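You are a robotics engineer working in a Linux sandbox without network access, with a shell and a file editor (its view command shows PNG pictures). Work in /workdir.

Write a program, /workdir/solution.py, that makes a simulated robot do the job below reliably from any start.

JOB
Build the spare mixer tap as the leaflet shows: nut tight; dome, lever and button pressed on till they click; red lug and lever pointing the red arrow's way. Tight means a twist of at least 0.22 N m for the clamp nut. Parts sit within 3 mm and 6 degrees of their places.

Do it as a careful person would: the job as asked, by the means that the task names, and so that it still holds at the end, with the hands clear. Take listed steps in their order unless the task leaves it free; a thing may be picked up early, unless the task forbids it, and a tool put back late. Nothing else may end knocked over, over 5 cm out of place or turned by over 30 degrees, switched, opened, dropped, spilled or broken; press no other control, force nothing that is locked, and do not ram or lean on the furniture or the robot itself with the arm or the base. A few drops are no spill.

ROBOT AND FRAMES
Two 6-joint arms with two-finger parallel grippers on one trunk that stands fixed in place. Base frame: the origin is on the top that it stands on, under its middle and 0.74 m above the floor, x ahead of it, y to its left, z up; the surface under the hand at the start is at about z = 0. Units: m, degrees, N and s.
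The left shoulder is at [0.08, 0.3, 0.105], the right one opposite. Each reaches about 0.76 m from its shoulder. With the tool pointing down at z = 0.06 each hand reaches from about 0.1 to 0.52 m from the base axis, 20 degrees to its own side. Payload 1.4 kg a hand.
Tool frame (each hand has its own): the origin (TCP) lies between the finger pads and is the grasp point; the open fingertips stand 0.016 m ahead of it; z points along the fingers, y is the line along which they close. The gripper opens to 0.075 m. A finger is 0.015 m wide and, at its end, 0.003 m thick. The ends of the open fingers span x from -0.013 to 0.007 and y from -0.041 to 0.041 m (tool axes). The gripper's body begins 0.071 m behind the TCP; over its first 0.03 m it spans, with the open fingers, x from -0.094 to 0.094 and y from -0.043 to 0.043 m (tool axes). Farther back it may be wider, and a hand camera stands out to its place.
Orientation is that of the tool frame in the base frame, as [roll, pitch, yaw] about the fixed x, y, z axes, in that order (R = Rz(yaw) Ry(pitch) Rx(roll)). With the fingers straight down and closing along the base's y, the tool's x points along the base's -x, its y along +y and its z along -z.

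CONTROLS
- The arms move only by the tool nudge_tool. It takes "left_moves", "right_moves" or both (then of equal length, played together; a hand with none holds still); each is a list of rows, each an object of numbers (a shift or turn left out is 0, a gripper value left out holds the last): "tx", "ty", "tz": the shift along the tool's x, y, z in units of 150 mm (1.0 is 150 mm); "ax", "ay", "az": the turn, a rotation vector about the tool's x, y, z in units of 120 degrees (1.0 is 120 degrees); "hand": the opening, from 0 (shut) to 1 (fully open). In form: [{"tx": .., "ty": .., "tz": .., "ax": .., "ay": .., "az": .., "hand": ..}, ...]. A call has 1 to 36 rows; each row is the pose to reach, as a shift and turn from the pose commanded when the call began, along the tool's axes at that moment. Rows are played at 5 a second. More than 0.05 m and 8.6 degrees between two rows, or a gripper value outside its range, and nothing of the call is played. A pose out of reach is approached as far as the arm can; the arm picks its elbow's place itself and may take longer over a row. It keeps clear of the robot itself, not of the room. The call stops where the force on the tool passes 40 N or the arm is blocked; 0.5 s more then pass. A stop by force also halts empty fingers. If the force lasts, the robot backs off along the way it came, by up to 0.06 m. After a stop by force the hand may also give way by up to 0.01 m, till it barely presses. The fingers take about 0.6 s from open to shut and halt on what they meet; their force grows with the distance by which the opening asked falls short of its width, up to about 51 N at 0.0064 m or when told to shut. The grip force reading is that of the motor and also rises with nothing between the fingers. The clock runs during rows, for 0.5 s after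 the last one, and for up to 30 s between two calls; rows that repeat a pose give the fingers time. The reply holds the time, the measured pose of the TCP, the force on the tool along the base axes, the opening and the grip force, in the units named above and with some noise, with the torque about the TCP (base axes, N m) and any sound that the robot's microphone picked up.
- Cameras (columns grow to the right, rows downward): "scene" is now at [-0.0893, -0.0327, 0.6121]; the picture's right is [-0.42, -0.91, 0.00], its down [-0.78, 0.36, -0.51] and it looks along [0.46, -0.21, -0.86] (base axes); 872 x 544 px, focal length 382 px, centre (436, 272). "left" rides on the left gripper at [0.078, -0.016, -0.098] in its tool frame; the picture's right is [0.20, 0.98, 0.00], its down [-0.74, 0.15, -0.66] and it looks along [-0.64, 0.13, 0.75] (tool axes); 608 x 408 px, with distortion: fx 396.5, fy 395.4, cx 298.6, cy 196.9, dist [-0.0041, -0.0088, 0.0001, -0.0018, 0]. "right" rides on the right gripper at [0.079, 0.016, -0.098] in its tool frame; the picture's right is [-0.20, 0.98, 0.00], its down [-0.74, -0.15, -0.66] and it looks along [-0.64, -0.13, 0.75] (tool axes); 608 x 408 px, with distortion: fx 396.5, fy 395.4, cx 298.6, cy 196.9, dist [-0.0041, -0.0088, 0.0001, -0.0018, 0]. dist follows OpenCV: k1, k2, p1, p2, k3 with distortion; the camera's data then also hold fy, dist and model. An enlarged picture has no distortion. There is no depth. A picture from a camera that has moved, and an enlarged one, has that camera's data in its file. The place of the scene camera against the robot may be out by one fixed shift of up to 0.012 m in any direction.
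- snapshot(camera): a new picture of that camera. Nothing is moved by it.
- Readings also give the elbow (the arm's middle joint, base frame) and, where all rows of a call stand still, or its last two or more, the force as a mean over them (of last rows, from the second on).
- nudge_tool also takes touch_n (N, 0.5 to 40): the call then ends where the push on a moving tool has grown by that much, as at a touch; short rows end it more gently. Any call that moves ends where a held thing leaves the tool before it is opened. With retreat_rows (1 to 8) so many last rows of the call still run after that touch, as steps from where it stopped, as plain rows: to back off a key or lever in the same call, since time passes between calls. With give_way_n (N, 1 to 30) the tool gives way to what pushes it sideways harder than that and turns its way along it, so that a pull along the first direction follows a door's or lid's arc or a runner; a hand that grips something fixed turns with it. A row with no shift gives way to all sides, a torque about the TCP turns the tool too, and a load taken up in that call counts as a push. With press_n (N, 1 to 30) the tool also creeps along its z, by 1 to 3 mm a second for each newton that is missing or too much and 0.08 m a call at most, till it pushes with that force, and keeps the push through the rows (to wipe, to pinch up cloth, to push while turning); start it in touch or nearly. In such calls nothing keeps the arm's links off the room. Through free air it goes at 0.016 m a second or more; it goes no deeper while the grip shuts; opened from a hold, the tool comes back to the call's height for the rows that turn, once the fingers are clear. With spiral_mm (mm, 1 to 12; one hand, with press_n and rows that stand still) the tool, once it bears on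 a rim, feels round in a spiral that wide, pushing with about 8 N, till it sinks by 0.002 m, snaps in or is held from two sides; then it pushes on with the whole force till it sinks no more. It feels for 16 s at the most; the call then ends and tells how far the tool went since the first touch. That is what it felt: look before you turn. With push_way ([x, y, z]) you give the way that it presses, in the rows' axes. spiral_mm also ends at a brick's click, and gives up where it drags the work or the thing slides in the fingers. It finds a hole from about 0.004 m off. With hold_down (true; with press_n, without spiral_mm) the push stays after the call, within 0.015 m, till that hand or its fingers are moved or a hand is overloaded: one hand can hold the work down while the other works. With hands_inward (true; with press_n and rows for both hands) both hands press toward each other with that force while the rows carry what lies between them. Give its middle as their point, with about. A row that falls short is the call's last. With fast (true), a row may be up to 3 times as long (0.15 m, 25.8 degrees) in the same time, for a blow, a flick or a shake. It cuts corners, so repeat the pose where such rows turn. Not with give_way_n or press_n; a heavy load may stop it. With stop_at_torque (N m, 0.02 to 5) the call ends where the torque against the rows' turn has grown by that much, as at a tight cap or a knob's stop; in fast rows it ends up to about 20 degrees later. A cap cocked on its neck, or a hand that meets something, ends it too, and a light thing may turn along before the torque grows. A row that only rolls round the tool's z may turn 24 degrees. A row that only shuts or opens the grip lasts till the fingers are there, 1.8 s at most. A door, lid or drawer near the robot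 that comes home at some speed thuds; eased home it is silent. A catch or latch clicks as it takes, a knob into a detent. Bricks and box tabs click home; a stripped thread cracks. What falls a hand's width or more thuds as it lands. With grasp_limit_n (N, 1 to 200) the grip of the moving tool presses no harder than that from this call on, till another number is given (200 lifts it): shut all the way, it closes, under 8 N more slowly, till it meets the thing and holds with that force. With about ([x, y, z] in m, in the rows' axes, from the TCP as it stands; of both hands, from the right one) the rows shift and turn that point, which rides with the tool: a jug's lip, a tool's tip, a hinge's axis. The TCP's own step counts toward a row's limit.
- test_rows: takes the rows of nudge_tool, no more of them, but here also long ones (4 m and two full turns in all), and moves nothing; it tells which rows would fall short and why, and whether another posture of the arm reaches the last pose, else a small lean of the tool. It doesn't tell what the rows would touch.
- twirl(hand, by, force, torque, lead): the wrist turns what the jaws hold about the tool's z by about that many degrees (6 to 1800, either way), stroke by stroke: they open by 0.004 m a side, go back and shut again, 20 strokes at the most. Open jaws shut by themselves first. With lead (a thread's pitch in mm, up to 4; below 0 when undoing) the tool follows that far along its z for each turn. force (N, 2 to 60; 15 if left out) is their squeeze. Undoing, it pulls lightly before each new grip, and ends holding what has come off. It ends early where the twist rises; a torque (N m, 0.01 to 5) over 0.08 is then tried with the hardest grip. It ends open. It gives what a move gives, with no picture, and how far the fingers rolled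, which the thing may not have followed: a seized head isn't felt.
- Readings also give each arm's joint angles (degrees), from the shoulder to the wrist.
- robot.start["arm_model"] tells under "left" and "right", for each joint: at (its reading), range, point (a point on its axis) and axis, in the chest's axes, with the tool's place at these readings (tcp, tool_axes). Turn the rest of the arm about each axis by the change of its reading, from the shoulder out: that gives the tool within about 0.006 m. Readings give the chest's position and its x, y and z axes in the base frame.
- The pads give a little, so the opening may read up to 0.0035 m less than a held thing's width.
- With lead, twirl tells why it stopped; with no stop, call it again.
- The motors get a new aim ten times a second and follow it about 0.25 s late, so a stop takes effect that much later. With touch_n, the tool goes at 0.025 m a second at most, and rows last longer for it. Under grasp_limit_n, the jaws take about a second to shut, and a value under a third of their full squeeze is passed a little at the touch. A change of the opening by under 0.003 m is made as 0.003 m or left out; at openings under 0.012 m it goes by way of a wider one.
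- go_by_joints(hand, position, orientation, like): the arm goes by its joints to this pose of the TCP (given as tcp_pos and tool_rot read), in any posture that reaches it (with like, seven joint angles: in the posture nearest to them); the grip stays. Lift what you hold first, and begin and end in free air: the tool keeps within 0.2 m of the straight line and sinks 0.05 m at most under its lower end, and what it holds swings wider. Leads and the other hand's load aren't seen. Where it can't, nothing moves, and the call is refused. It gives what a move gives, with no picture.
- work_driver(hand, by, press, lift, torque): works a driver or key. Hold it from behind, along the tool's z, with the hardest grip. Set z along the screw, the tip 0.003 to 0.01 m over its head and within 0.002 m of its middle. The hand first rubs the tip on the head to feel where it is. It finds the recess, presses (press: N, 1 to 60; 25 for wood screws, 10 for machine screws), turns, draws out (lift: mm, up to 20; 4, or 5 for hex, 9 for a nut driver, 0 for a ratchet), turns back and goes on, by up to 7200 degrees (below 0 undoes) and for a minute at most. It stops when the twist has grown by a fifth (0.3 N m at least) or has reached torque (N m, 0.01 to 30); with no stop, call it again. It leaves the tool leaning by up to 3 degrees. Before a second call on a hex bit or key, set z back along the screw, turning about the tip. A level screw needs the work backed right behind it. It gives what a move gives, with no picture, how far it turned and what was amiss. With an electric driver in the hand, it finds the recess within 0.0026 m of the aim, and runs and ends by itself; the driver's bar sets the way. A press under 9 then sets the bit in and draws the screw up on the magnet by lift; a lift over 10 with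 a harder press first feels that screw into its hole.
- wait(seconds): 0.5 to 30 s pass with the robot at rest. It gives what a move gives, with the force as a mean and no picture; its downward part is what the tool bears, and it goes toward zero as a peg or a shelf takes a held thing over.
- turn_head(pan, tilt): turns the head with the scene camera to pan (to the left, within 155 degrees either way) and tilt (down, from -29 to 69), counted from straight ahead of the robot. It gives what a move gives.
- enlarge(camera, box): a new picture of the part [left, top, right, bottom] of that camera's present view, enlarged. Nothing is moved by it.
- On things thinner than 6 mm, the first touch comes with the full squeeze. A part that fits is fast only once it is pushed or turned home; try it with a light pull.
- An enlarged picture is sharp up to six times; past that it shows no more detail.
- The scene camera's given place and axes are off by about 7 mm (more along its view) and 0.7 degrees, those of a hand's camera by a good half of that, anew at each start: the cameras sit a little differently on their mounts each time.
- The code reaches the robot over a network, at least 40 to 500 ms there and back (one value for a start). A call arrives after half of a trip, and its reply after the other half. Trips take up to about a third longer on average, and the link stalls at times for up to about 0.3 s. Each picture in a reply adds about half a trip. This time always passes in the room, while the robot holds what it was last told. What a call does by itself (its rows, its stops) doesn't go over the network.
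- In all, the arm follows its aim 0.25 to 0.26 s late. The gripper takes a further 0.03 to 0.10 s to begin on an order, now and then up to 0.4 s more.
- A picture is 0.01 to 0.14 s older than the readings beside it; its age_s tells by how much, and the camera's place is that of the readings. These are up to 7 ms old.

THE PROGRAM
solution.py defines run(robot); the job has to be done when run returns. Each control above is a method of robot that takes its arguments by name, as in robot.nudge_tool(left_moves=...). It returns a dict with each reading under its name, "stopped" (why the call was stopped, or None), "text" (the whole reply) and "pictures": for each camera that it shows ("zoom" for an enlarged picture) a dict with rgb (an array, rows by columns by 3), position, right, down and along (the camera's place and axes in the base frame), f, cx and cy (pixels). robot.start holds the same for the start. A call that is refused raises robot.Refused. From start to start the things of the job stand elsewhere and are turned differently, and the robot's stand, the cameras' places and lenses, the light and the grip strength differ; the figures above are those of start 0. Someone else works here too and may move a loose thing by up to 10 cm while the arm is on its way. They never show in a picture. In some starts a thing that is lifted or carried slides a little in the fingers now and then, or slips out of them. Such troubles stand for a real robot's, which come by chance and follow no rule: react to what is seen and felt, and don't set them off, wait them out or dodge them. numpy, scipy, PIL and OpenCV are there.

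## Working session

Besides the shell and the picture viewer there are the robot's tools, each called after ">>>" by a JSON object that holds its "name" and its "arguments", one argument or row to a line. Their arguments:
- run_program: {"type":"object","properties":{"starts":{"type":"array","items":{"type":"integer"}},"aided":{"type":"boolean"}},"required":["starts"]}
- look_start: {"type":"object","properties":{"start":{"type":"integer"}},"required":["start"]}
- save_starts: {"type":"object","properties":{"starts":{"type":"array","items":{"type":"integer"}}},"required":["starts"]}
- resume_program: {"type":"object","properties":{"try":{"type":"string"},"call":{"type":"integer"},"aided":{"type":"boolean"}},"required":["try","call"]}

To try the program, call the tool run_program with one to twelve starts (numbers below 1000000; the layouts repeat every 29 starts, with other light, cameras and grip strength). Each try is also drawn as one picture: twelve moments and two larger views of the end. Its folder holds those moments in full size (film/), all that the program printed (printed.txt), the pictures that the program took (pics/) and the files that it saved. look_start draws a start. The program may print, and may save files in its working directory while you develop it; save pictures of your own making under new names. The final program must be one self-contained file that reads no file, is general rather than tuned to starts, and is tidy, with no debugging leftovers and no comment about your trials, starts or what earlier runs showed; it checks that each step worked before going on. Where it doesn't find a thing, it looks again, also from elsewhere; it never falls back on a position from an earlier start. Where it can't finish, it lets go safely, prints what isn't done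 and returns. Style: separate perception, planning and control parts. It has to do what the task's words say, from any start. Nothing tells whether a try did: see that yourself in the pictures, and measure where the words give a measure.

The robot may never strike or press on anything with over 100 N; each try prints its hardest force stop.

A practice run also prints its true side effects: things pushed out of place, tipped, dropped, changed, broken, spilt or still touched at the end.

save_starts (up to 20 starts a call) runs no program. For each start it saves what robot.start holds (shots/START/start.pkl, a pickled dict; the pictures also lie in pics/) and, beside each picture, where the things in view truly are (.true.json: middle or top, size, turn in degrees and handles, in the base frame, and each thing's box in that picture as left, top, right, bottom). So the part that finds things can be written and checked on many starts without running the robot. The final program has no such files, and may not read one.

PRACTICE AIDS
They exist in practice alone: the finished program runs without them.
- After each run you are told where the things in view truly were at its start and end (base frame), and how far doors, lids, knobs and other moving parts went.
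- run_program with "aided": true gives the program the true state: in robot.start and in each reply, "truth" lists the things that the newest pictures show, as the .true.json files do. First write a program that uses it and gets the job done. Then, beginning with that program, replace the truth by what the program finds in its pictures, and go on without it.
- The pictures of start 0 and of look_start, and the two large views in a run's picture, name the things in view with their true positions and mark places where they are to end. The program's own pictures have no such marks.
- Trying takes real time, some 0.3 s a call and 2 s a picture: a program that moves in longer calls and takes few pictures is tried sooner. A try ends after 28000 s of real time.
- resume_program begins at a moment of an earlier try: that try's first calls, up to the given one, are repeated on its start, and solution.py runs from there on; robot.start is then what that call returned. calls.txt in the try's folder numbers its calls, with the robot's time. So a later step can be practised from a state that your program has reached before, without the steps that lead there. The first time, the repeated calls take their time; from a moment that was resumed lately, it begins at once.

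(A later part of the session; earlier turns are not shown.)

```bash
cd /workdir; ls; wc -l src/*.py dev/*.py; cat build.py; cat dev/hooks.py
```

```text
build.py
dev
pics
runs
shots
solution.py
src
start0
   198 src/a_geometry.py
   176 src/b_shapes.py
   183 src/c_vision.py
   181 src/d_kinematics.py
   265 src/e_finding.py
   145 src/e_locating.py
   594 src/f_planning.py
   229 src/g_control.py
   360 src/h_skills.py
   189 src/i_survey.py
   186 src/j_job.py
    18 dev/board1.py
    25 dev/board2.py
    31 dev/brdz.py
    19 dev/brdz2.py
    24 dev/brdz3.py
    34 dev/col1.py
     0 dev/common.py
    42 dev/ctl0.py
    33 dev/det1.py
    28 dev/det2.py
     4 dev/ed.py
    35 dev/errm.py
    34 dev/exp1.py
    19 dev/exp2.py
    42 dev/exp3.py
    35 dev/exp4.py
    44 dev/exp5.py
    23 dev/exp6.py
    34 dev/exp7.py
    20 dev/fake.py
    34 dev/fing.py
    26 dev/fing2.py
    38 dev/fing3.py
   157 dev/hooks.py
    20 dev/k0.py
    56 dev/kin.py
   141 dev/lib.py
    17 dev/mkcal.py
    27 dev/mkset.py
    14 dev/mksp.py
    14 dev/mont.py
   585 dev/p.py
    39 dev/plan1.py
   298 dev/pre.py
    13 dev/q.py
    25 dev/selfc.py
    14 dev/selfc2.py
    31 dev/shp1.py
    40 dev/shp2.py
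    34 dev/shp3.py
    17 dev/shp4.py
    15 dev/shp5.py
     7 dev/t.py
    24 dev/v.py
    12 dev/wall1.py
    18 dev/why.py
  4966 total
#!/usr/bin/env python
"""build.py [exp file] [state.pkl]  -> solution.py"""
import sys,glob,base64,zlib
s=''.join(open(f).read() for f in sorted(glob.glob('/workdir/src/[a-y]_*.py')))
if len(sys.argv)>1:
    st=repr(base64.b64encode(zlib.compress(open(sys.argv[2],'rb').read()))) if len(sys.argv)>2 else 'None'
    s+=open('/workdir/dev/hooks.py').read()+open('/workdir/dev/common.py').read()+'STATE='+st+'\n'+open(sys.argv[1]).read()
compile(s,'solution.py','exec');open('/workdir/solution.py','w').write(s);print(len(s.split('\n')),'lines')


# ---------------- development hooks ----------------
import pickle, base64, zlib, traceback, time
np.set_printoptions(precision=2, suppress=True, linewidth=200)
LOG = []; CALLS = [0]; NOTES = []
OUT = open('out.txt', 'w'); _print = print
def print(*a, **k):
    _print(*a, file=OUT); OUT.flush()
    t = ' '.join(map(str, a))
    if 'trying again' in t or 'clearing up' in t or 'Not done' in t or 'is built' in t: NOTES.append('%d %s' % (CALLS[0], t.replace('; trying again', '')))
SHAPES = {s.name: s for s in (BOARD, GASKET, PLATE, SPOUT, RING, CARTRIDGE, NUT, DOME, LEVER, BUTTON, STAND, LEAFLET, REST)}
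U6 = np.r_[[1e3] * 3, [1 / DEG] * 3]
_call = Rig.call
def _logged(self, name, **a):
    r = _call(self, name, **a); CALLS[0] += 1
    e = {k: v for k, v in r.items() if k != 'pictures'}
    LOG.append(dict(n=CALLS[0], name=name, args=a, r=e))
    for c, p in r.get('pictures', {}).items():
        q = dict(p); q['rgb'] = cv2.imencode('.webp', p['rgb'], [cv2.IMWRITE_WEBP_QUALITY, 101])[1]; LOG[-1]['pic'] = q
    x = [l for l in r['text'].split('\n') if l and not l.startswith(('left_', 'right_', 'chest', 'head', 'time', 'right joints', 'left joints', 'truth'))]
    if r['stopped'] or (x and name not in ('snapshot', 'enlarge')): print('  [%d %.1f] %s %s' % (CALLS[0], r['time_s'], r['stopped'], ' | '.join(x)[:300]))
    return r
Rig.call = _logged
_pic = Hand.picture
def _picture(self, around=None):
    v = _pic(self, around); v.n = CALLS[0]
    LOG[-1].update(C=v.T, side=self.side, mount=self.arm.mount, q=self.q(), opening=self.opening(), world=world_of(WORKER[0]))
    return v
Hand.picture = _picture
WORKER = [None]
def world_of(w):
    return dict(things=[(t.shape.name, t.T, t.fitted) for t in w.room.things],
                loads={s: (w.room.things.index(h.load), h.held) for s, h in w.hands.items() if h.load in w.room.things})
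def draw_fit(tag, *fits):
    view = fits[0].scene(fits[0].x)[0][0]; im = view.rgb.copy()
    for f in fits:
        for t, hits in zip(getattr(f, 'traces', []), getattr(f, 'hits', [])):
            for p, h in zip(t.uv, hits):
                cv2.circle(im, (int(p[0] * 8), int(p[1] * 8)), 9, (0, 255, 255) if h else (255, 0, 255), -1, cv2.LINE_AA, 3)
    cv2.putText(im, '%d %s %s' % (CALLS[0], tag, ' '.join('%.2f' % f.support for f in fits)), (4, 18), 0, .6, (255, 255, 0), 2)
    cv2.imwrite('fit_%03d_%s.jpg' % (CALLS[0], tag), im[:, :, ::-1])
def wrap_fn(name, after):
    f = globals()[name]
    def g(*a, **k):
        r = f(*a, **k); after(r, *a, **k); return r
    globals()[name] = g
def wrap_method(cls, name, after=None, before=None):
    f = getattr(cls, name)
    def g(*a, **k):
        if before: before(*a, **k)
        r = f(*a, **k)
        if after: after(r, *a, **k)
        return r
    setattr(cls, name, g)
def now(): return '[%d %.0fs]' % (CALLS[0], WORKER[0].rig.readings['time_s'])
wrap_fn('sight_board', lambda r, *a: (print(now(), 'board', '%.2f' % r[1].support, r[1].count, r[1].x * U6), draw_fit('board', r[1])))
wrap_fn('locate', lambda r, *a: (print(now(), 'locate', '%.2f' % r[1].support, r[1].count, r[1].x * U6), draw_fit('loc', r[1])))
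wrap_fn('find_mount', lambda r, told, views: print(now(), 'mount', offset(told, r) * U6))
def save_state(w, tag):
    st = dict(calls=CALLS[0], world=world_of(w), walls=w.room.walls, mat=w.room.mat, head={k: v for k, v in w.head.__dict__.items() if k != 'rig'},
              lenses={k: dict(v.__dict__, rgb=None, _slopes=None) for k, v in w.rig.lenses.items()},
              hands={s: ({k: v for k, v in h.__dict__.items() if k not in ('rig', 'arm', 'load')}, h.arm.__dict__) for s, h in w.hands.items()})
    pickle.dump(st, open('state_%03d_%s.pkl' % (CALLS[0], tag.replace(' ', '_')), 'wb'))
def load_state(w, blob):
    st = pickle.loads(zlib.decompress(base64.b64decode(blob))); CALLS[0] = st['calls']
    w.room.things = [Thing(SHAPES[n], T, f) for n, T, f in st['world']['things']]
    w.room.walls, w.room.mat, w.room.board = st['walls'], st['mat'], w.room.all(BOARD, True)[0]
    for k, d in st['lenses'].items():
        w.rig.lenses[k] = object.__new__(View); w.rig.lenses[k].__dict__.update(d)
    if 'head' in st: w.head.__dict__.update(st['head'])
    else: w.head.told = w.rig.lenses['scene'].told; w.head.error = inv(w.head.told) @ st['eye']
    for s, (h, a) in st['hands'].items():
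        w.hands[s].__dict__.update(h); w.hands[s].__dict__.setdefault('doubt', 0); w.hands[s].arm.__dict__.update(a)
    for s, (i, h) in st['world']['loads'].items(): w.hands[s].load, w.hands[s].held = w.room.things[i], h
TRUE_SHAPES = {'mixer tap body': BOARD, 'deck gasket': GASKET, 'deck plate': PLATE, 'swivel spout': SPOUT, 'bearing ring': RING, 'tap cartridge': CARTRIDGE, 'clamp nut': NUT, 'dome cover': DOME, 'steel lever': LEVER, 'lever button': BUTTON, 'spout stand': STAND, 'leaflet': LEAFLET, 'plate rest': REST}
def truths(r):
    t = r.get('truth', []); return t['things'] if isinstance(t, dict) else t
def thing_of(t):
    sh = TRUE_SHAPES[t['name']]; yaw = t['yaw'] * DEG
    R = turn_z(yaw if sh in (STAND, REST) else yaw + 90 * DEG if sh is LEAFLET else yaw - 90 * DEG)
    mid = sh.middle
    if sh is SPOUT:
        mid = np.array([.0855, 0, .063]); R = R @ (turn_y(t['tilt'] * DEG) if t['tilt'] < 60 else turn_x(90 * DEG))
    T = pose(t['centre']) @ R @ pose(-mid)
    if sh is not SPOUT and t['tilt'] < 3: T[2, 3] = t['foot_top_z'][0]
    return Thing(sh, T)
def show_truth(w, name=None):
    r = w.rig.call('snapshot', camera='scene')
    for t in truths(r):
        if t['name'] in TRUE_SHAPES and (name is None or TRUE_SHAPES[t['name']].name == name): print('   truth', t['name'], t['centre'], t['yaw'], t['tilt'], t['foot_top_z'], {k: v for k, v in t.items() if k not in ('name', 'centre', 'yaw', 'tilt', 'foot_top_z', 'box', 'size')})
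def state(h, tag=''):
    print('  ', now(), tag, 'miss', offset(h.arm.tool(h.goal), h.tool()) * U6, 'F', h.reading('force'), 'M', h.reading('moment'), 'op %.1f' % (h.opening() * 1e3), h.reading('gripper_force'))
JOB=[None]
def dev_main(robot, body):
    if STATE:
        dummy = dict(rgb=np.zeros((4, 4, 3), np.uint8), f=1, cx=1, cy=1, right=(1, 0, 0), down=(0, 1, 0), along=(0, 0, 1), position=(0, 0, 0))
        robot.start['pictures'] = {k: dummy for k in ('left', 'right', 'scene')}
    job = JOB[0] = Job(robot); w = WORKER[0] = job.worker
    if STATE:
        load_state(w, STATE); job.done = sum(t.fitted for t in w.room.things) - 1
    try: body(job)
    except Exception: traceback.print_exc(file=OUT); NOTES.append('EXC ' + traceback.format_exc()[-300:])
    pickle.dump(LOG, open('log.pkl', 'wb'))
    OUT.close()
    _print('done', job.done, ' | '.join(NOTES)[-900:])

_watch = Head.picture
def _watched(self, around=None):
    v = _watch(self, around); v.n = CALLS[0]; w = WORKER[0]
    LOG[-1].update(C=v.T, side='scene', world=world_of(w), tools={s: (h.tool(), h.opening()) for s, h in w.hands.items()}, qs={s: h.q() for s, h in w.hands.items()})
    return v
Head.picture = _watched
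wrap_fn('locate_held',lambda r,*a:(print(now(),'held %.2f'%r[1].support,r[1].count,r[1].x*U6),draw_fit('held',r[1])))
wrap_fn('locate_fit',lambda r,v,b,*a:print(now(),'tap',offset(b@shift(z=.13),r[0]@shift(z=.13))*U6,r[1] is not None))
wrap_method(Hand,'settle',lambda r,h,*a,**k:state(h,'settled'))
wrap_method(Hand,'fingers',lambda r,h,*a,**k:state(h,'fingers'))
def wrap_static(name,after):
    f=getattr(Worker,name)
    def g(*a,**k):
        r=f(*a,**k);after(r,*a,**k);return r
    setattr(Worker,name,staticmethod(g))
wrap_static('lower',lambda r,h,T,*a,**k:state(h,'lower to %.1f lag %.1f'%(T[2,3]*1e3,r*1e3)))
wrap_static('bear_down',lambda r,h,T,*a,**k:state(h,'bear %s at %.1f lag %.1f'%(np.array(a),T[2,3]*1e3,r*1e3)))
wrap_static('feel_round',lambda r,h,T,*a,**k:(state(h,'feel %s off %s'%(r,offset(T,h.part())*U6)),NOTES.append('%d feel %s %s'%(CALLS[0],h.load.shape.name[:4],r))))
wrap_method(Hand,'through',lambda r,h,*a,**k:state(h,'travel'))
wrap_static('draw_tight',lambda r,h,*a,**k:state(h,'draw_tight %s'%r))
_follow=Hand.follow
def _followed(self,path,push=0.0,*a,**k):
    _follow(self,path,push,*a,**k)
    if np.linalg.norm((push+np.zeros(6))[:3])>5 or 'stop_at_torque' in k: state(self,'push %.0f'%np.linalg.norm(push[:3]))
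Hand.follow=_followed

wrap_fn('locate_on_tap',lambda r,v,b,tap,sh,*a:(print(now(),'ontap',sh.name,'%.2f'%r[1].support,r[1].count,untwist(r[0])*U6),draw_fit('ontap',r[1])))
wrap_fn('plan_carry',lambda r,room,th,*a:print('==',now(),th.shape.name,th.T[:3,3]*1e3,r.side,'%.1f'%r.cost,r.grasp,None if r.spot is None else r.spot[:3,3]*1e3))
wrap_fn('best_spout_yaw',lambda r,*a:print('== spout yaw',r/DEG))
def _tr(w,name):
    if 'truth' in w.rig.readings:
        for t in truths(w.rig.readings):
            if t['name'] in TRUE_SHAPES and TRUE_SHAPES[t['name']].name==name: print('   truth', t['name'], t['centre'], t['yaw'], t['tilt'], t['foot_top_z'])
wrap_method(Surveyor,'inspect',lambda r,s,th,step:_tr(s.worker,th.shape.name))
wrap_method(Job,'mount',before=lambda j,step:save_state(j.worker,step.shape.name))
wrap_method(Worker,'tighten',before=lambda w,*a:save_state(w,'tighten'))
wrap_method(Worker,'swivel',before=lambda w,sp,st,yaw:print('== swivel',now(),yaw_of(inv(w.room.board.T)@sp.T)/DEG,'to',yaw/DEG))
wrap_method(Worker,'press_on_top',before=lambda w,*a:print('== press on top',now()))
def whole(job):
    try:
        if not STATE: job.prepare()
        job.build(); print('The tap is built.')
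    except Trouble as trouble: job.give_up(trouble)

def _seated_look(home,w,h,step,home0):
    keep=h.held.copy();b=w.look_at_fit(h,step.home+.02,.003)
    ray=unit(home[:3,3]-h.camera()[:3,3])
    print('   BIAS',step.shape.name,'felt',offset(home0,h.tool()@keep)*U6,'seen',None if b is None else offset(b@shift(z=step.home),h.part())[:3]*1e3,'ray',ray)
    h.held=keep
wrap_method(Worker,'slide_on',_seated_look)
```

```bash
cd /workdir; cat src/g_control.py src/h_skills.py
```

```text
# ======================================================================================
# CONTROL: the robot's calls, and moving one hand along joint paths
# ======================================================================================

ROW_KEYS = ("tx", "ty", "tz", "ax", "ay", "az")
ROW_UNITS = np.array([0.15] * 3 + [120 * DEG] * 3)
ROW_SHIFT, ROW_TURN, ROWS_PER_CALL = 0.04, 7.2 * DEG, 24
FRICTION_LAG = np.array([0.15, 0.24, 0.22, 0.22, 0.22, 0.22]) * DEG


class Trouble(Exception):
    """A step did not work out."""


class Stopped(Trouble):
    """The robot ended a move early."""


class Missing(Trouble):
    """A thing is not where it was."""


class Awkward(Trouble):
    """A part lies badly in the fingers."""


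class Rig:
    """The robot, with its newest readings and the number of clicks heard."""

    def __init__(self, robot):
        self.robot, self.readings, self.clicks, self.hands = robot, dict(robot.start), 0, []
        self.lenses = {name: View(picture) for name, picture in robot.start["pictures"].items()}

    def call(self, name, **arguments):
        try:
            reply = getattr(self.robot, name)(**arguments)
        except self.robot.Refused as refusal:
            raise Trouble(f"{name} was refused: {refusal}")
        self.readings.update(reply)
        heard = reply["text"].partition("heard:")[2].partition("\n")[0]
        self.clicks += "snap" in heard or "click" in heard
        return reply

    def picture(self, camera, around=None):
        """A new view, enlarged round some points in the camera's frame if they are given."""
        if around is None:
            return View(self.call("snapshot", camera=camera)["pictures"][camera])
        lens = self.lenses[camera]
        size = np.array([lens.width, lens.height], float)
        uv = np.clip(lens.pixels(around.reshape(-1, 3)), 0, size)
        half = size / 2 * np.clip((np.ptp(uv, axis=0) / size).max(), 1 / 6, 1)
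        middle = np.clip((uv.min(0) + uv.max(0)) / 2, half, size - half)
        box_ = [int(round(v)) for v in (*(middle - half), *(middle + half))]
        return View(self.call("enlarge", camera=camera, box=box_)["pictures"]["zoom"])


class Head:
    """The scene camera; errors tell how it truly sits against its told pose, at each pan and tilt."""

    def __init__(self, rig):
        self.rig, self.errors, self.angles = rig, {}, None
        self.told = rig.lenses["scene"].told

    def camera(self):
        return self.told @ self.errors.get(self.angles, next(iter(self.errors.values()), np.eye(4)))

    def turn(self, pan, tilt):
        """Turns to these degrees, and gives the whole view."""
        if self.angles != (pan, tilt):
            self.rig.call("turn_head", pan=pan, tilt=tilt)
            self.angles = pan, tilt
        return self.picture()

    def picture(self, around=None):
        """A new view, enlarged round some points in the base frame."""
        view = self.rig.picture("scene", None if around is None else apply(inv(self.camera()), around))
        self.told = view.told
        view.T = self.camera()
        return view


class Hand:
    """Moves one arm. Joints are as the robot reads them; poses are true ones, by the arm's model.
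    load is the thing in the fingers, held its pose in the tool's frame and width the opening when it was taken."""

    def __init__(self, rig, side):
        self.rig, self.side = rig, side
        self.arm = ArmModel(side, inv(self.read_pose()) @ rig.lenses[side].told)
        self.load = self.held = self.width = None
        self.resume()
        rig.hands.append(self)

    def resume(self):
        """Takes the measured pose as the commanded one, as the robot does after a stop."""
        self.aim, self.goal, self.trim, self.push = self.read_pose(), self.q(), np.zeros(6), np.zeros(6)
        self.doubt = 2 * self.scatter()

    def scatter(self):
        """Covariance of the pose at which friction lets the tool come to rest."""
        J = jacobian(self.goal, np.zeros(3)) * FRICTION_LAG[:, None]
        return J.T @ J + np.diag([0.4 * MM] * 3 + [0.001] * 3) ** 2

    def check_aim(self):
        """The commanded pose is known only as a sum of rows; each miss in free air corrects it a little."""
        base, scatter = ARM_BASES[self.side], self.scatter()
        gain = self.doubt @ np.linalg.inv(self.doubt + scatter)
        miss = untwist(forward(self.q())[0] @ inv(forward(self.goal)[0]))
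        self.aim = base @ twist(gain @ miss) @ inv(base) @ self.aim
        self.doubt += 0.04 * scatter - gain @ self.doubt

    def reading(self, name):
        return np.array(self.rig.readings[f"{self.side}_{name}"], float)

    def read_pose(self):
        return pose(self.reading("tcp_pos"),
                    Rotation.from_euler("xyz", self.reading("tool_rot"), degrees=True).as_matrix())

    def q(self):
        return inverse(inv(ARM_BASES[self.side]) @ self.read_pose(), stretch=True)

    def tool(self):
        return self.arm.tool(self.q())

    def camera(self):
        return self.tool() @ self.arm.mount

    def part(self):
        return self.tool() @ self.held

    def landing(self, T, level):
        """The pose T of the held part, or as much above it as the fingertips would reach below a level."""
        return raised(T, dip(T @ inv(self.held), level))

    def opening(self):
        return float(self.reading("opening"))

    def picture(self, around=None):
        """A new view from the hand's camera, enlarged round some points in the base frame."""
        view = self.rig.picture(self.side, None if around is None else apply(inv(self.camera()), around))
        view.T = self.camera()
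        return view

    def nudge(self, poses, opening=None, **options):
        """One call through commanded poses."""
        rows = [dict(zip(ROW_KEYS, map(float, untwist(inv(self.aim) @ T) / ROW_UNITS))) for T in poses]
        if opening is not None:
            for row in rows:
                row["hand"] = float(np.clip(opening / FULL_OPENING, 0, 1))
        reply = self.rig.call("nudge_tool", **{f"{self.side}_moves": rows}, **options)
        self.aim, why = poses[-1], reply["stopped"] or ("out of reach" in reply["text"] and "out of reach")
        if why:
            for hand in self.rig.hands:
                hand.resume()
        if self.load is not None and self.opening() < self.width - min(0.004, self.width / 2):
            thing, self.load = self.load, None
            thing.T, thing.lost = self.part(), True
            raise Missing(f"the {thing.shape.name} slipped out of the fingers")
        if why:
            raise Stopped(f"the {self.side} arm was stopped: {why}")

    def command(self, q, push):
        """Joints to ask for so that the soft arm stands at q, bears its load and exerts the push
        (force and torque at the tool's origin, along the base's axes)."""
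        if self.load is not None:
            lift = self.load.shape.weight * UP
            lever = self.arm.tool(q)[:3, :3] @ apply(self.held, self.load.shape.balance)
            push = push + np.r_[lift, np.cross(lever, lift)]
        return q + self.trim + strain(q + self.arm.zeros, push)

    def follow(self, path, push=0.0, pace=1.0, hold=0, opening=None, rows=None, **options):
        """Glides through a dense path of joints while the push changes evenly to the one given."""
        if np.isnan(path).any():
            raise Trouble("a pose is out of reach")
        pushes = np.linspace(self.push, push + np.zeros(6), len(path) + 1)[1:]
        commands = []
        for q, step, wrench in zip(path, np.diff(path, axis=0, prepend=self.goal[None]), pushes):
            self.trim += (FRICTION_LAG * np.sign(step) - self.trim) * (1 - np.exp(-np.abs(step) / (0.5 * DEG)))
            commands.append(self.command(q, wrench))
        commands = np.clip(commands, np.minimum(JOINT_LOW, path), np.maximum(JOINT_HIGH, path))
        T = np.concatenate([[inv(ARM_BASES[self.side]) @ self.aim], forward(commands)[0]])
        commands = np.vstack([inverse(T[0], stretch=True), commands])
        turn = Rotation.from_matrix(T[1:, :3, :3] @ T[:-1, :3, :3].transpose(0, 2, 1)).magnitude()
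        effort = np.maximum(np.linalg.norm(np.diff(T[:, :3, 3], axis=0), axis=1) / ROW_SHIFT, turn / ROW_TURN) / pace
        effort = np.r_[0, np.cumsum(effort + 1e-9)]
        count = math.ceil(effort[-1] + 1.6) if effort[-1] > 0.4 else 1
        speeds = np.minimum(1, np.minimum(0.5 * (np.arange(count) + 1), 0.3 * (count - np.arange(count))))
        speeds = speeds if rows is None else np.ones(rows)
        marks = np.r_[np.cumsum(speeds) / speeds.sum(), np.ones(hold)] * effort[-1]
        poses = ARM_BASES[self.side] @ forward(np.array([np.interp(marks, effort, c) for c in commands.T]).T)[0]
        self.goal, self.push = path[-1], pushes[-1]
        for chunk in np.array_split(poses, math.ceil(len(poses) / ROWS_PER_CALL)):
            self.nudge(chunk, opening, **options)

    def through(self, corners, **options):
        self.follow(np.vstack([np.linspace(a, b, 25) for a, b in zip(corners, corners[1:])]), hold=1, **options)
        self.check_aim()

    def line(self, *targets, **options):
        """Moves the tool along straight lines through true poses."""
        stops = [self.arm.tool(self.goal), *targets]
        poses = [moved(A, share * offset(A, B)) for A, B in zip(stops, targets) for share in np.linspace(0, 1, 12)]
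        self.follow(self.arm.joints(np.array(poses)), **options)

    def miss(self, point=np.zeros(3)):
        """How far a point of the tool, and the tool's axes, are from where they should be."""
        return offset(self.tool() @ pose(point), self.arm.tool(self.goal) @ pose(point))

    def settle(self, within, upright, point=FINGERTIP, tries=3):
        """Closes in on the goal in free air till a point of the tool is within a distance of it, level and upright."""
        for _ in range(tries):
            miss = self.miss(point)
            if max(norm(miss[:2]), 0.04 * norm(miss[3:])) < within and abs(miss[2]) < upright:
                break
            miss[2] *= abs(miss[2]) > upright / 2
            wanted = moved(self.tool() @ pose(point), miss) @ pose(-point)
            self.trim = np.clip(self.trim + np.nan_to_num(self.arm.joints(wanted) - self.q()), -1.5 * DEG, 1.5 * DEG)
            self.follow(self.goal[None], self.push, hold=1)

    def pressing(self, force, point, torque=(0, 0, 0)):
        """The push with which the hand exerts a force at a point, and a torque."""
        return np.r_[force, np.cross(point - self.arm.tool(self.goal)[:3, 3], force) + torque]

    def fingers(self, opening, squeeze=None):
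        """Opens or shuts the grip where it is."""
        options = {} if squeeze is None else {"grasp_limit_n": squeeze}
        self.nudge([self.aim], opening, **options)
        return self.opening()


# ======================================================================================
# CONTROL: the skills from which the job is put together
# ======================================================================================

PITCH = 1.5 * MM
TIGHT = 0.34


class Worker:
    """The head and the two hands in their room."""

    def __init__(self, robot):
        self.rig, self.room = Rig(robot), Room()
        self.head = Head(self.rig)
        self.hands = {side: Hand(self.rig, side) for side in ARM_BASES}
        self.room.arms = {side: hand.arm for side, hand in self.hands.items()}

    def space(self, hand, without=()):
        other = self.hands[other_side(hand.side)]
        if other.load is not None:
            other.load.T = other.part()
        return self.room.space(hand.side, [*without, hand.load], other.q())

    def travel(self, hand, goal, opening=None, margin=0.022):
        """Takes a hand and what it holds to these joints by a free way."""
        if np.isnan(goal).any():
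            raise Trouble("a pose is out of reach")
        load = hand.load and (hand.load.shape, hand.held)
        corners = self.space(hand).path(hand.goal, goal, max(opening or 0, hand.opening()), load, margin)
        if corners is None:
            raise Trouble("there is no free way")
        hand.through(corners, pace=0.8 if load else 1.0, opening=opening)

    def park(self, but=None):
        for hand in self.hands.values():
            if hand is not but and np.abs(hand.goal - PARKED[hand.side]).max() > 3 * DEG:
                self.travel(hand, PARKED[hand.side])

    def unfold(self):
        """Draws both hands up and back from where they begin, before anything is known of the room."""
        for hand in self.hands.values():
            hand.through([hand.goal, FOLDED, PARKED[hand.side]])

    def blockers(self, hand, view, without=()):
        """The fingers and the things that may hide something in this view."""
        back = inv(view.T)
        near = [thing for thing in self.room.things if thing not in without and thing is not hand.load
                and norm(thing.middle() - view.T[:3, 3]) < 0.25 + thing.shape.radius]
        return [(fingers_at(hand.opening()), inv(hand.arm.mount))] + [(t.shape.mesh, back @ t.T) for t in near]

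    def calibrate(self, hand):
        """Finds the camera's mount from the fingers, and the arm's true geometry from views of the board."""
        arm, board, views = hand.arm, self.room.board, []
        self.travel(hand, FOLDED)
        for opening in (FULL_OPENING, 0.02):
            hand.fingers(opening)
            views.append((hand.picture(), hand.opening()))
        arm.seen_mount = find_mount(arm.seen_mount, views)
        arm.adopt(arm.x)
        for attempt in range(10):
            if len(arm.sightings) >= 5:
                return
            goal = next_board_view(self.space(hand), board, hand.goal, attempt)
            self.travel(hand, goal, FULL_OPENING, margin=0.022 if len(arm.sightings) > 1 else 0.05)
            view = hand.picture()
            seen, fit = sight_board(view, board, self.blockers(hand, view, [board]), len(arm.sightings) < 2)
            if fit.support > 0.4 and fit.count > 80:
                arm.learn(hand.q(), seen @ POST_MARK, board.T @ POST_MARK, SIGHTING_WEIGHTS)
        if len(arm.sightings) < 3:
            raise Trouble(f"the {hand.side} camera did not find the board")

    # ---------------------------------------------------------------- taking and setting down

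    def look_at(self, hand, thing, reach=0.012):
        """A thing's pose as it shows from close by."""
        view, shape = hand.picture(surroundings(thing.T, thing.shape, reach)), thing.shape
        tilt = 0.05 if shape is SPOUT or tilt_of(thing.T) > 2 * DEG else 0.006
        yaw = {CARTRIDGE: 0.4, LEVER: 0.12, SPOUT: 0.05, GASKET: 0.04, PLATE: 0.04}.get(shape, 1e-4)
        T, fit = best_front(view, PATTERN_OF[shape], [thing.T], [reach / 2, reach / 2, 0.002, tilt, tilt, yaw],
                            self.blockers(hand, view, [thing]), reach)
        if fit.support < 0.4:
            thing.lost = not thing.fitted
< truncated lines 314-323 >
..._mat:
            hand.settle(1.2 * MM, 1.2 * MM, tries=2)
        before = hand.tool()
        if not -0.0045 < hand.fingers(0.0, squeeze) - width < 0.003:
            self.back_off(hand, width)
            raise Trouble("the fingers did not close on the part")
        return before

    def back_off(self, hand, width):
        """Takes the strain off the arm, opens the fingers and draws them back."""
        hand.line(hand.tool())
        hand.fingers(opened(width))
        hand.line(hand.tool() @ shift(z=-BACK_OFF), pace=0.6)

    def take(self, hand, thing, step, grasp):
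        """Picks a thing up with one of the step's grasps, unless it turns out to lie otherwise; tells if it did."""
        grip, width, expected = step.grasps.T[grasp], step.grasps.width[grasp], thing.T
        self.travel(hand, hand.arm.joints(thing.T @ grip @ shift(z=-BACK_OFF)), opened(width))
        thing.T = self.look_at(hand, thing)
        at, lift = thing.T @ grip, self.room.lift(thing)
        if norm(offset(expected, thing.T)[3:]) > 15 * DEG or hand.arm.margin(hand.arm.joints(at)) < 0:
            return False
        hand.held = inv(self.close_on(hand, at, width, step.squeeze)) @ thing.T
        hand.held[1, 3] = inv(grip)[1, 3]
        hand.load, hand.width = thing, hand.opening()
        hand.line(raised(at, lift), pace=0.4, hold=1)
        return True

    def let_go(self, hand):
        thing, hand.load = hand.load, None
        thing.T = hand.part()
        self.back_off(hand, hand.opening())

    def set_down(self, hand, spot):
        """Puts the held thing on the mat at this pose."""
        shape = hand.load.shape
        self.travel(hand, hand.arm.joints(raised(spot, 0.025) @ inv(hand.held)))
        view = hand.picture(surroundings(hand.part(), shape, 0.012))
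        held, fit = locate_held(Sight(view, inv(hand.arm.mount), hand.opening()), shape, hand.held, 0.006)
        if fit.support > 0.45 and hand.arm.margin(hand.arm.joints(spot @ inv(held))) > 0:
            hand.held = held
        self.lower(hand, hand.landing(spot, 0.0))
        self.bear_down(hand, hand.landing(spot, 0.0), 3.0)
        self.let_go(hand)

    def withdraw(self, hand):
        """Gets a hand out of close quarters after a mishap, with what it still holds."""
        hand.line(hand.tool(), pace=0.5)
        if hand.load is not None:
            hand.load.T = hand.part()
            rise = self.room.lift(hand.load) if self.room.on_tap(hand.load.T) else 0.05 - hand.load.T[2, 3]
            goals = [raised(hand.tool(), rise * share) for share in (1, 0.7, 0.4) if rise > 0]
        elif self.space(hand).gaps(hand.q(), opened(hand.opening())).min() < 0.012:
            hand.fingers(opened(hand.opening()))
            goals = [hand.tool() @ shift(z=-BACK_OFF * share) for share in (1, 0.7, 0.4)]
        else:
            goals = []
        for goal in goals:
            if hand.arm.margin(hand.arm.joints(goal)) > -1 * DEG:
                return hand.line(goal, pace=0.3)

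    # ---------------------------------------------------------------- fitting

    def post_witness(self, hand, height):
        """Brings the other hand to where its camera sees this one's work at that height on the tap."""
        witness, eye = self.hands[other_side(hand.side)], self.head if hand.load.shape is SPOUT else hand
        q = witness_view(self.space(witness), witness.goal, self.room.space(hand.side, [hand.load]), hand.q(),
                         apply(self.room.board.T, (0, 0, height)), eye.camera()[:3, 3])
        if q is not None:
            self.travel(witness, q, FULL_OPENING, margin=0.03)
        return [] if q is None else [witness]

    def look_at_fit(self, hand, height, reach, witnesses=()):
        """Measures the held part against the tap; returns the board's pose as it shows from here, or None."""
        tool, shape = hand.tool(), hand.load.shape

        def around(size):
            return np.vstack([apply(tool @ hand.held, (0, 0, min(shape.top, 0.04) / 2)) + size * CORNERS,
                              apply(self.room.board.T, (0, 0, height - 0.02)) + size * CORNERS])

        own = around(0.05 if shape in (GASKET, PLATE) else 0.03 + reach)
        views = [self.head.picture(np.vstack([own, apply(tool @ hand.held, shape.skin)])) if shape is SPOUT
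                 else hand.picture(own)] + [witness.picture(around(0.045)) for witness in witnesses]
        board, held = locate_fit(views, self.room.board.T, self.room.tap_mesh(), height, shape, tool, hand.held,
                                 hand.opening(), reach)
        if held is not None:
            hand.held = held
        return board if held is not None else None

    def hover(self, hand, step, witnessed):
        """Brings the held part exactly over its place; returns the part's pose at home."""
        board, yaw, found, witnesses = self.room.board.T, None, 0, []
        for look in range(7):
            costs = fitting_costs(self.room.space(hand.side, [hand.load]), step, self.room.board.T,
                                  inv(hand.held)[None], np.array([hand.opening()]), 1 * DEG)[0]
            if not np.isfinite(costs.min()):
                raise Awkward(f"the {step.shape.name} cannot be fitted as it is held")
            if yaw is None or costs[yaw] > costs.min() + 4:
                yaw, found, witnesses = costs.argmin(), 0, []
                above = shift(z=step.entry + HOVER) @ turn_z(step.yaws[yaw])
                q = hand.arm.joints(np.array([raised(board, more) @ above @ inv(hand.held) for more in (0.012, 0.006, 0)]))
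                self.park(but=hand)
                self.travel(hand, q[np.argmax(hand.arm.margin(q) >= min(2 * DEG, hand.arm.margin(q).max()))])
            if witnessed and found == 1:
                witnesses = self.post_witness(hand, step.entry)
            seen = self.look_at_fit(hand, step.entry, (0.003 if found else 0.005) * (1 + look // 3), witnesses)
            if seen is None:
                seen = self.look_at_fit(hand, step.entry, 0.012, witnesses)
            if seen is None:
                raise Missing(f"the {step.shape.name} and the tap do not show together")
            board, found = seen, found + 1
            miss = offset(hand.part(), board @ above)
            if found > 1 and norm(miss[:2]) < (0.6 + 0.2 * found) * MM and norm(miss[3:]) < (0.6 + 0.2 * found) * DEG:
                return board @ shift(z=step.home) @ turn_z(step.yaws[yaw])
            if hand.arm.margin(hand.arm.joints(board @ above @ inv(hand.held))) > 0:
                hand.line(board @ above @ inv(hand.held), pace=0.5, hold=1)
                hand.settle(0.6 * MM, 3 * MM, point=hand.held[:3, 3], tries=2)
        raise Trouble(f"the {step.shape.name} could not be lined up")

    @staticmethod
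    def lower(hand, T):
        """Lowers the held part toward the pose T; tells by how much it stays above it."""
        hand.line(T @ inv(hand.held), pace=0.25, hold=1)
        return hand.part()[2, 3] - T[2, 3]

    @staticmethod
    def bear_down(hand, T, force):
        """Pushes the held part straight down from where it sticks above the pose T; tells by how much it stays
        above T."""
        at = raised(T, max(0.0, hand.part()[2, 3] - T[2, 3]))
        hand.line(at @ inv(hand.held), pace=0.25, hold=1, push=hand.pressing(-force * UP, at[:3, 3]))
        return hand.part()[2, 3] - T[2, 3]

    @staticmethod
    def feel_round(hand, T, turns_, rock, swing):
        """Moves the part, as it is pushed down, in a spiral round the pose T, rocking it and swinging it about
        its axis, till it sinks; tells if it did."""
        at = raised(T, hand.part()[2, 3] - T[2, 3])
        for turn in range(turns_):
            poses = [moved(at, np.r_[0.2 * MM * a * np.array([math.cos(a), math.sin(a), 0]), min(1, a / 9) * np.array(
                [rock * math.cos(1.4 * a), rock * math.sin(1.4 * a), swing * math.sin(0.75 * a)])])
                     for a in np.linspace(turn, turn + 1, 25) * 2 * math.pi]
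            hand.follow(hand.arm.joints(np.array(poses) @ inv(hand.held)), hand.push, rows=8 + 3 * turn)
            if hand.part()[2, 3] < at[2, 3] - 0.002:
                return True
        return False

    def slide_on(self, hand, step, home):
        """Leads the held part over each narrow place down to its home, and gives that as it was felt; where the
        part jams it is lifted off again."""
        def felt():
            return pose(np.r_[hand.part()[:2, 3], home[2, 3]], home[:3, :3])

        sleeve, last = step.shape is SPOUT, hand.landing(home, home[2, 3])[2, 3] - home[2, 3]
        swing = step.keyed * (2.5 if step.shape.radius > 0.1 else 6) * DEG
        self.lower(hand, raised(home, step.entry + 0.003 - step.home))
        hand.settle(0.5 * MM, 3 * MM, point=hand.held[:3, 3], tries=2)
        for height in (*step.stages, step.home):
            rise, allowed = max(height - step.home, last), 0.004 if step.crown or height > step.home else 0.0028
            lag, forces = self.lower(hand, raised(home, rise)), [2.5, 5.5]
            guided = hand.part()[2, 3] - home[2, 3] < step.entry - step.home - 0.006
            if sleeve and guided:
                home = felt()
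            while lag > allowed and forces:
                before, lag = lag, self.bear_down(hand, raised(home, rise), forces[0])
                if lag > max(allowed, before - 0.0015):
                    if self.feel_round(hand, home, 3 if guided or sleeve else 5, 1.5 * DEG * sleeve, swing):
                        home = felt()
                    else:
                        forces.pop(0)
                    lag = hand.part()[2, 3] - home[2, 3] - rise
            if lag > allowed:
                self.lower(hand, raised(home, step.entry + HOVER - step.home))
                raise Trouble(f"the {step.shape.name} did not slide on")
        self.bear_down(hand, raised(home, last), 2.5)
        return home

    def press(self, hand, point, clicks):
        """Presses down at a point, harder and harder, till it clicks or the fingers slide; tells if it clicked."""
        at = hand.tool()
        for force in PRESS_FORCES:
            push = hand.pressing(-force * UP, point)
            if self.rig.clicks > clicks or hand.tool()[2, 3] < at[2, 3] - 0.011 \
                    or joint_margin(hand.command(hand.goal, push)) < -1.5 * DEG:
                break
            hand.follow(hand.goal[None], push, pace=0.35, hold=1)
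        hand.line(hand.tool(), pace=0.5)
        return self.rig.clicks > clicks

    def press_on_top(self, thing, step):
        """Presses a part that sits on the tap with the fingertips; tells if it clicked."""
        self.park()
        (cost, at), hand = min(((plan_press(self.space(hand, [thing]), thing.T, step), hand)
                                for hand in self.hands.values()), key=lambda plan: plan[0][0])
        if not np.isfinite(cost):
            raise Trouble(f"the {step.shape.name} cannot be reached from above")
        self.travel(hand, hand.arm.joints(raised(at, 0.025)), 0.03)
        at = self.look_at(hand, thing, 0.004) @ inv(thing.T) @ at
        hand.line(raised(at, 0.005), pace=0.4, hold=1, opening=step.crown[1] * MM)
        hand.settle(0.6 * MM, 2 * MM)
        hand.line(at, pace=0.15, hold=1, push=hand.pressing(-3 * UP, apply(at, FINGERTIP)))
        clicked = self.press(hand, apply(at, FINGERTIP), self.rig.clicks)
        hand.line(raised(at, 0.025), pace=0.5)
        return clicked

    # ---------------------------------------------------------------- turning

    def tighten(self, nut, step):
        """Runs the nut down stroke by stroke and draws it tight."""
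        (grasp, span), hand = max(((plan_stroke(self.space(hand, [nut]), nut.T, step.grasps), hand)
                                   for hand in self.hands.values()), key=lambda plan: plan[0][1])
        if span < 30 * DEG:
            raise Trouble("the nut cannot be turned")
        grip, width = step.grasps.T[grasp], step.grasps.width[grasp]
        self.park(but=hand)
        self.travel(hand, hand.arm.joints(nut.T @ grip @ shift(z=-BACK_OFF)), opened(width))
        T = self.look_at(hand, nut, 0.004)
        T = pose(T[:3, 3], nut.T[:3, :3])
        self.close_on(hand, T @ grip, width, step.squeeze)
        angles = np.linspace(0, span - 6 * DEG, 30)
        for _ in range(math.ceil(1700 * DEG / angles[-1])):
            sink = np.minimum(angles * PITCH / (2 * math.pi), max(0.0, T[2, 3] - step.home + 0.005))
            arc = hand.arm.joints(np.array([raised(T, -dz) @ turn_z(-a) @ grip for a, dz in zip(angles, sink)]))
            try:
                hand.follow(arc, hand.pressing(-3 * UP, T[:3, 3]), stop_at_torque=0.2)
            except Stopped:
                if self.draw_tight(hand, T[:3, 3]):
                    self.back_off(hand, width)
                    return
            T = raised(T, -sink[np.abs(arc - hand.q()).sum(1).argmin()])
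            hand.fingers(width + 0.012)
            back = hand.arm.joints(np.array([T @ turn_z(-a) @ grip for a in angles]))
            hand.follow(back[np.abs(back - hand.q()).sum(1).argmin()::-1], hold=1)
            hand.fingers(0.0, step.squeeze)
        self.back_off(hand, width)
        raise Trouble("the nut did not get tight")

    @staticmethod
    def draw_tight(hand, axis):
        """With the hardest grip turns slowly on about an upright axis; tells whether the twist got high enough."""
        hand.fingers(0.0, 60)
        start, best = hand.tool(), 0.0
        for angle in np.arange(3, 40, 2) * DEG:
            ahead = pose(axis) @ turn_z(-angle) @ pose(-axis) @ start
            if hand.arm.margin(hand.arm.joints(ahead)) < 0 or best > TIGHT or (angle > 12 * DEG and best < 0.12):
                break
            hand.line(ahead, pace=0.2, hold=2)
            best = max(best, min(hand.reading("moment")[2], -(hand.miss()[5] + 0.7 * DEG) * JOINT_STIFFNESS[5]))
        return best > TIGHT

    def swivel(self, spout, step, yaw):
        """Leads the spout round by its pipe toward a yaw, as far as one grasp can take it; tells if it arrived."""
        grasps = step.grasps
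        plans = [(*plan_swivel(self.space(hand, [spout]), arc, grasps.T, grasps.width, grasps.cost / 3), hand, arc)
                 for arc in list(swivel_arcs(self.room, spout, yaw))[:1] for hand in self.hands.values()]
        merit, grasp, count, hand, arc = max(plans, key=lambda plan: plan[0], default=(-np.inf,) + (None,) * 4)
        if not np.isfinite(merit):
            raise Trouble("the spout cannot be swivelled")
        grip, width = grasps.T[grasp], grasps.width[grasp]
        self.park(but=hand)
        self.travel(hand, hand.arm.joints(arc[0] @ grip @ shift(z=-BACK_OFF)), opened(width))
        self.close_on(hand, arc[0] @ grip, width, 15)
        hand.line(*(arc[1:count] @ grip), pace=0.5, hold=1)
        hand.settle(1.0 * MM, 5 * MM, tries=2)
        spout.T = arc[count - 1]
        self.back_off(hand, width)
        return count == len(arc)
```

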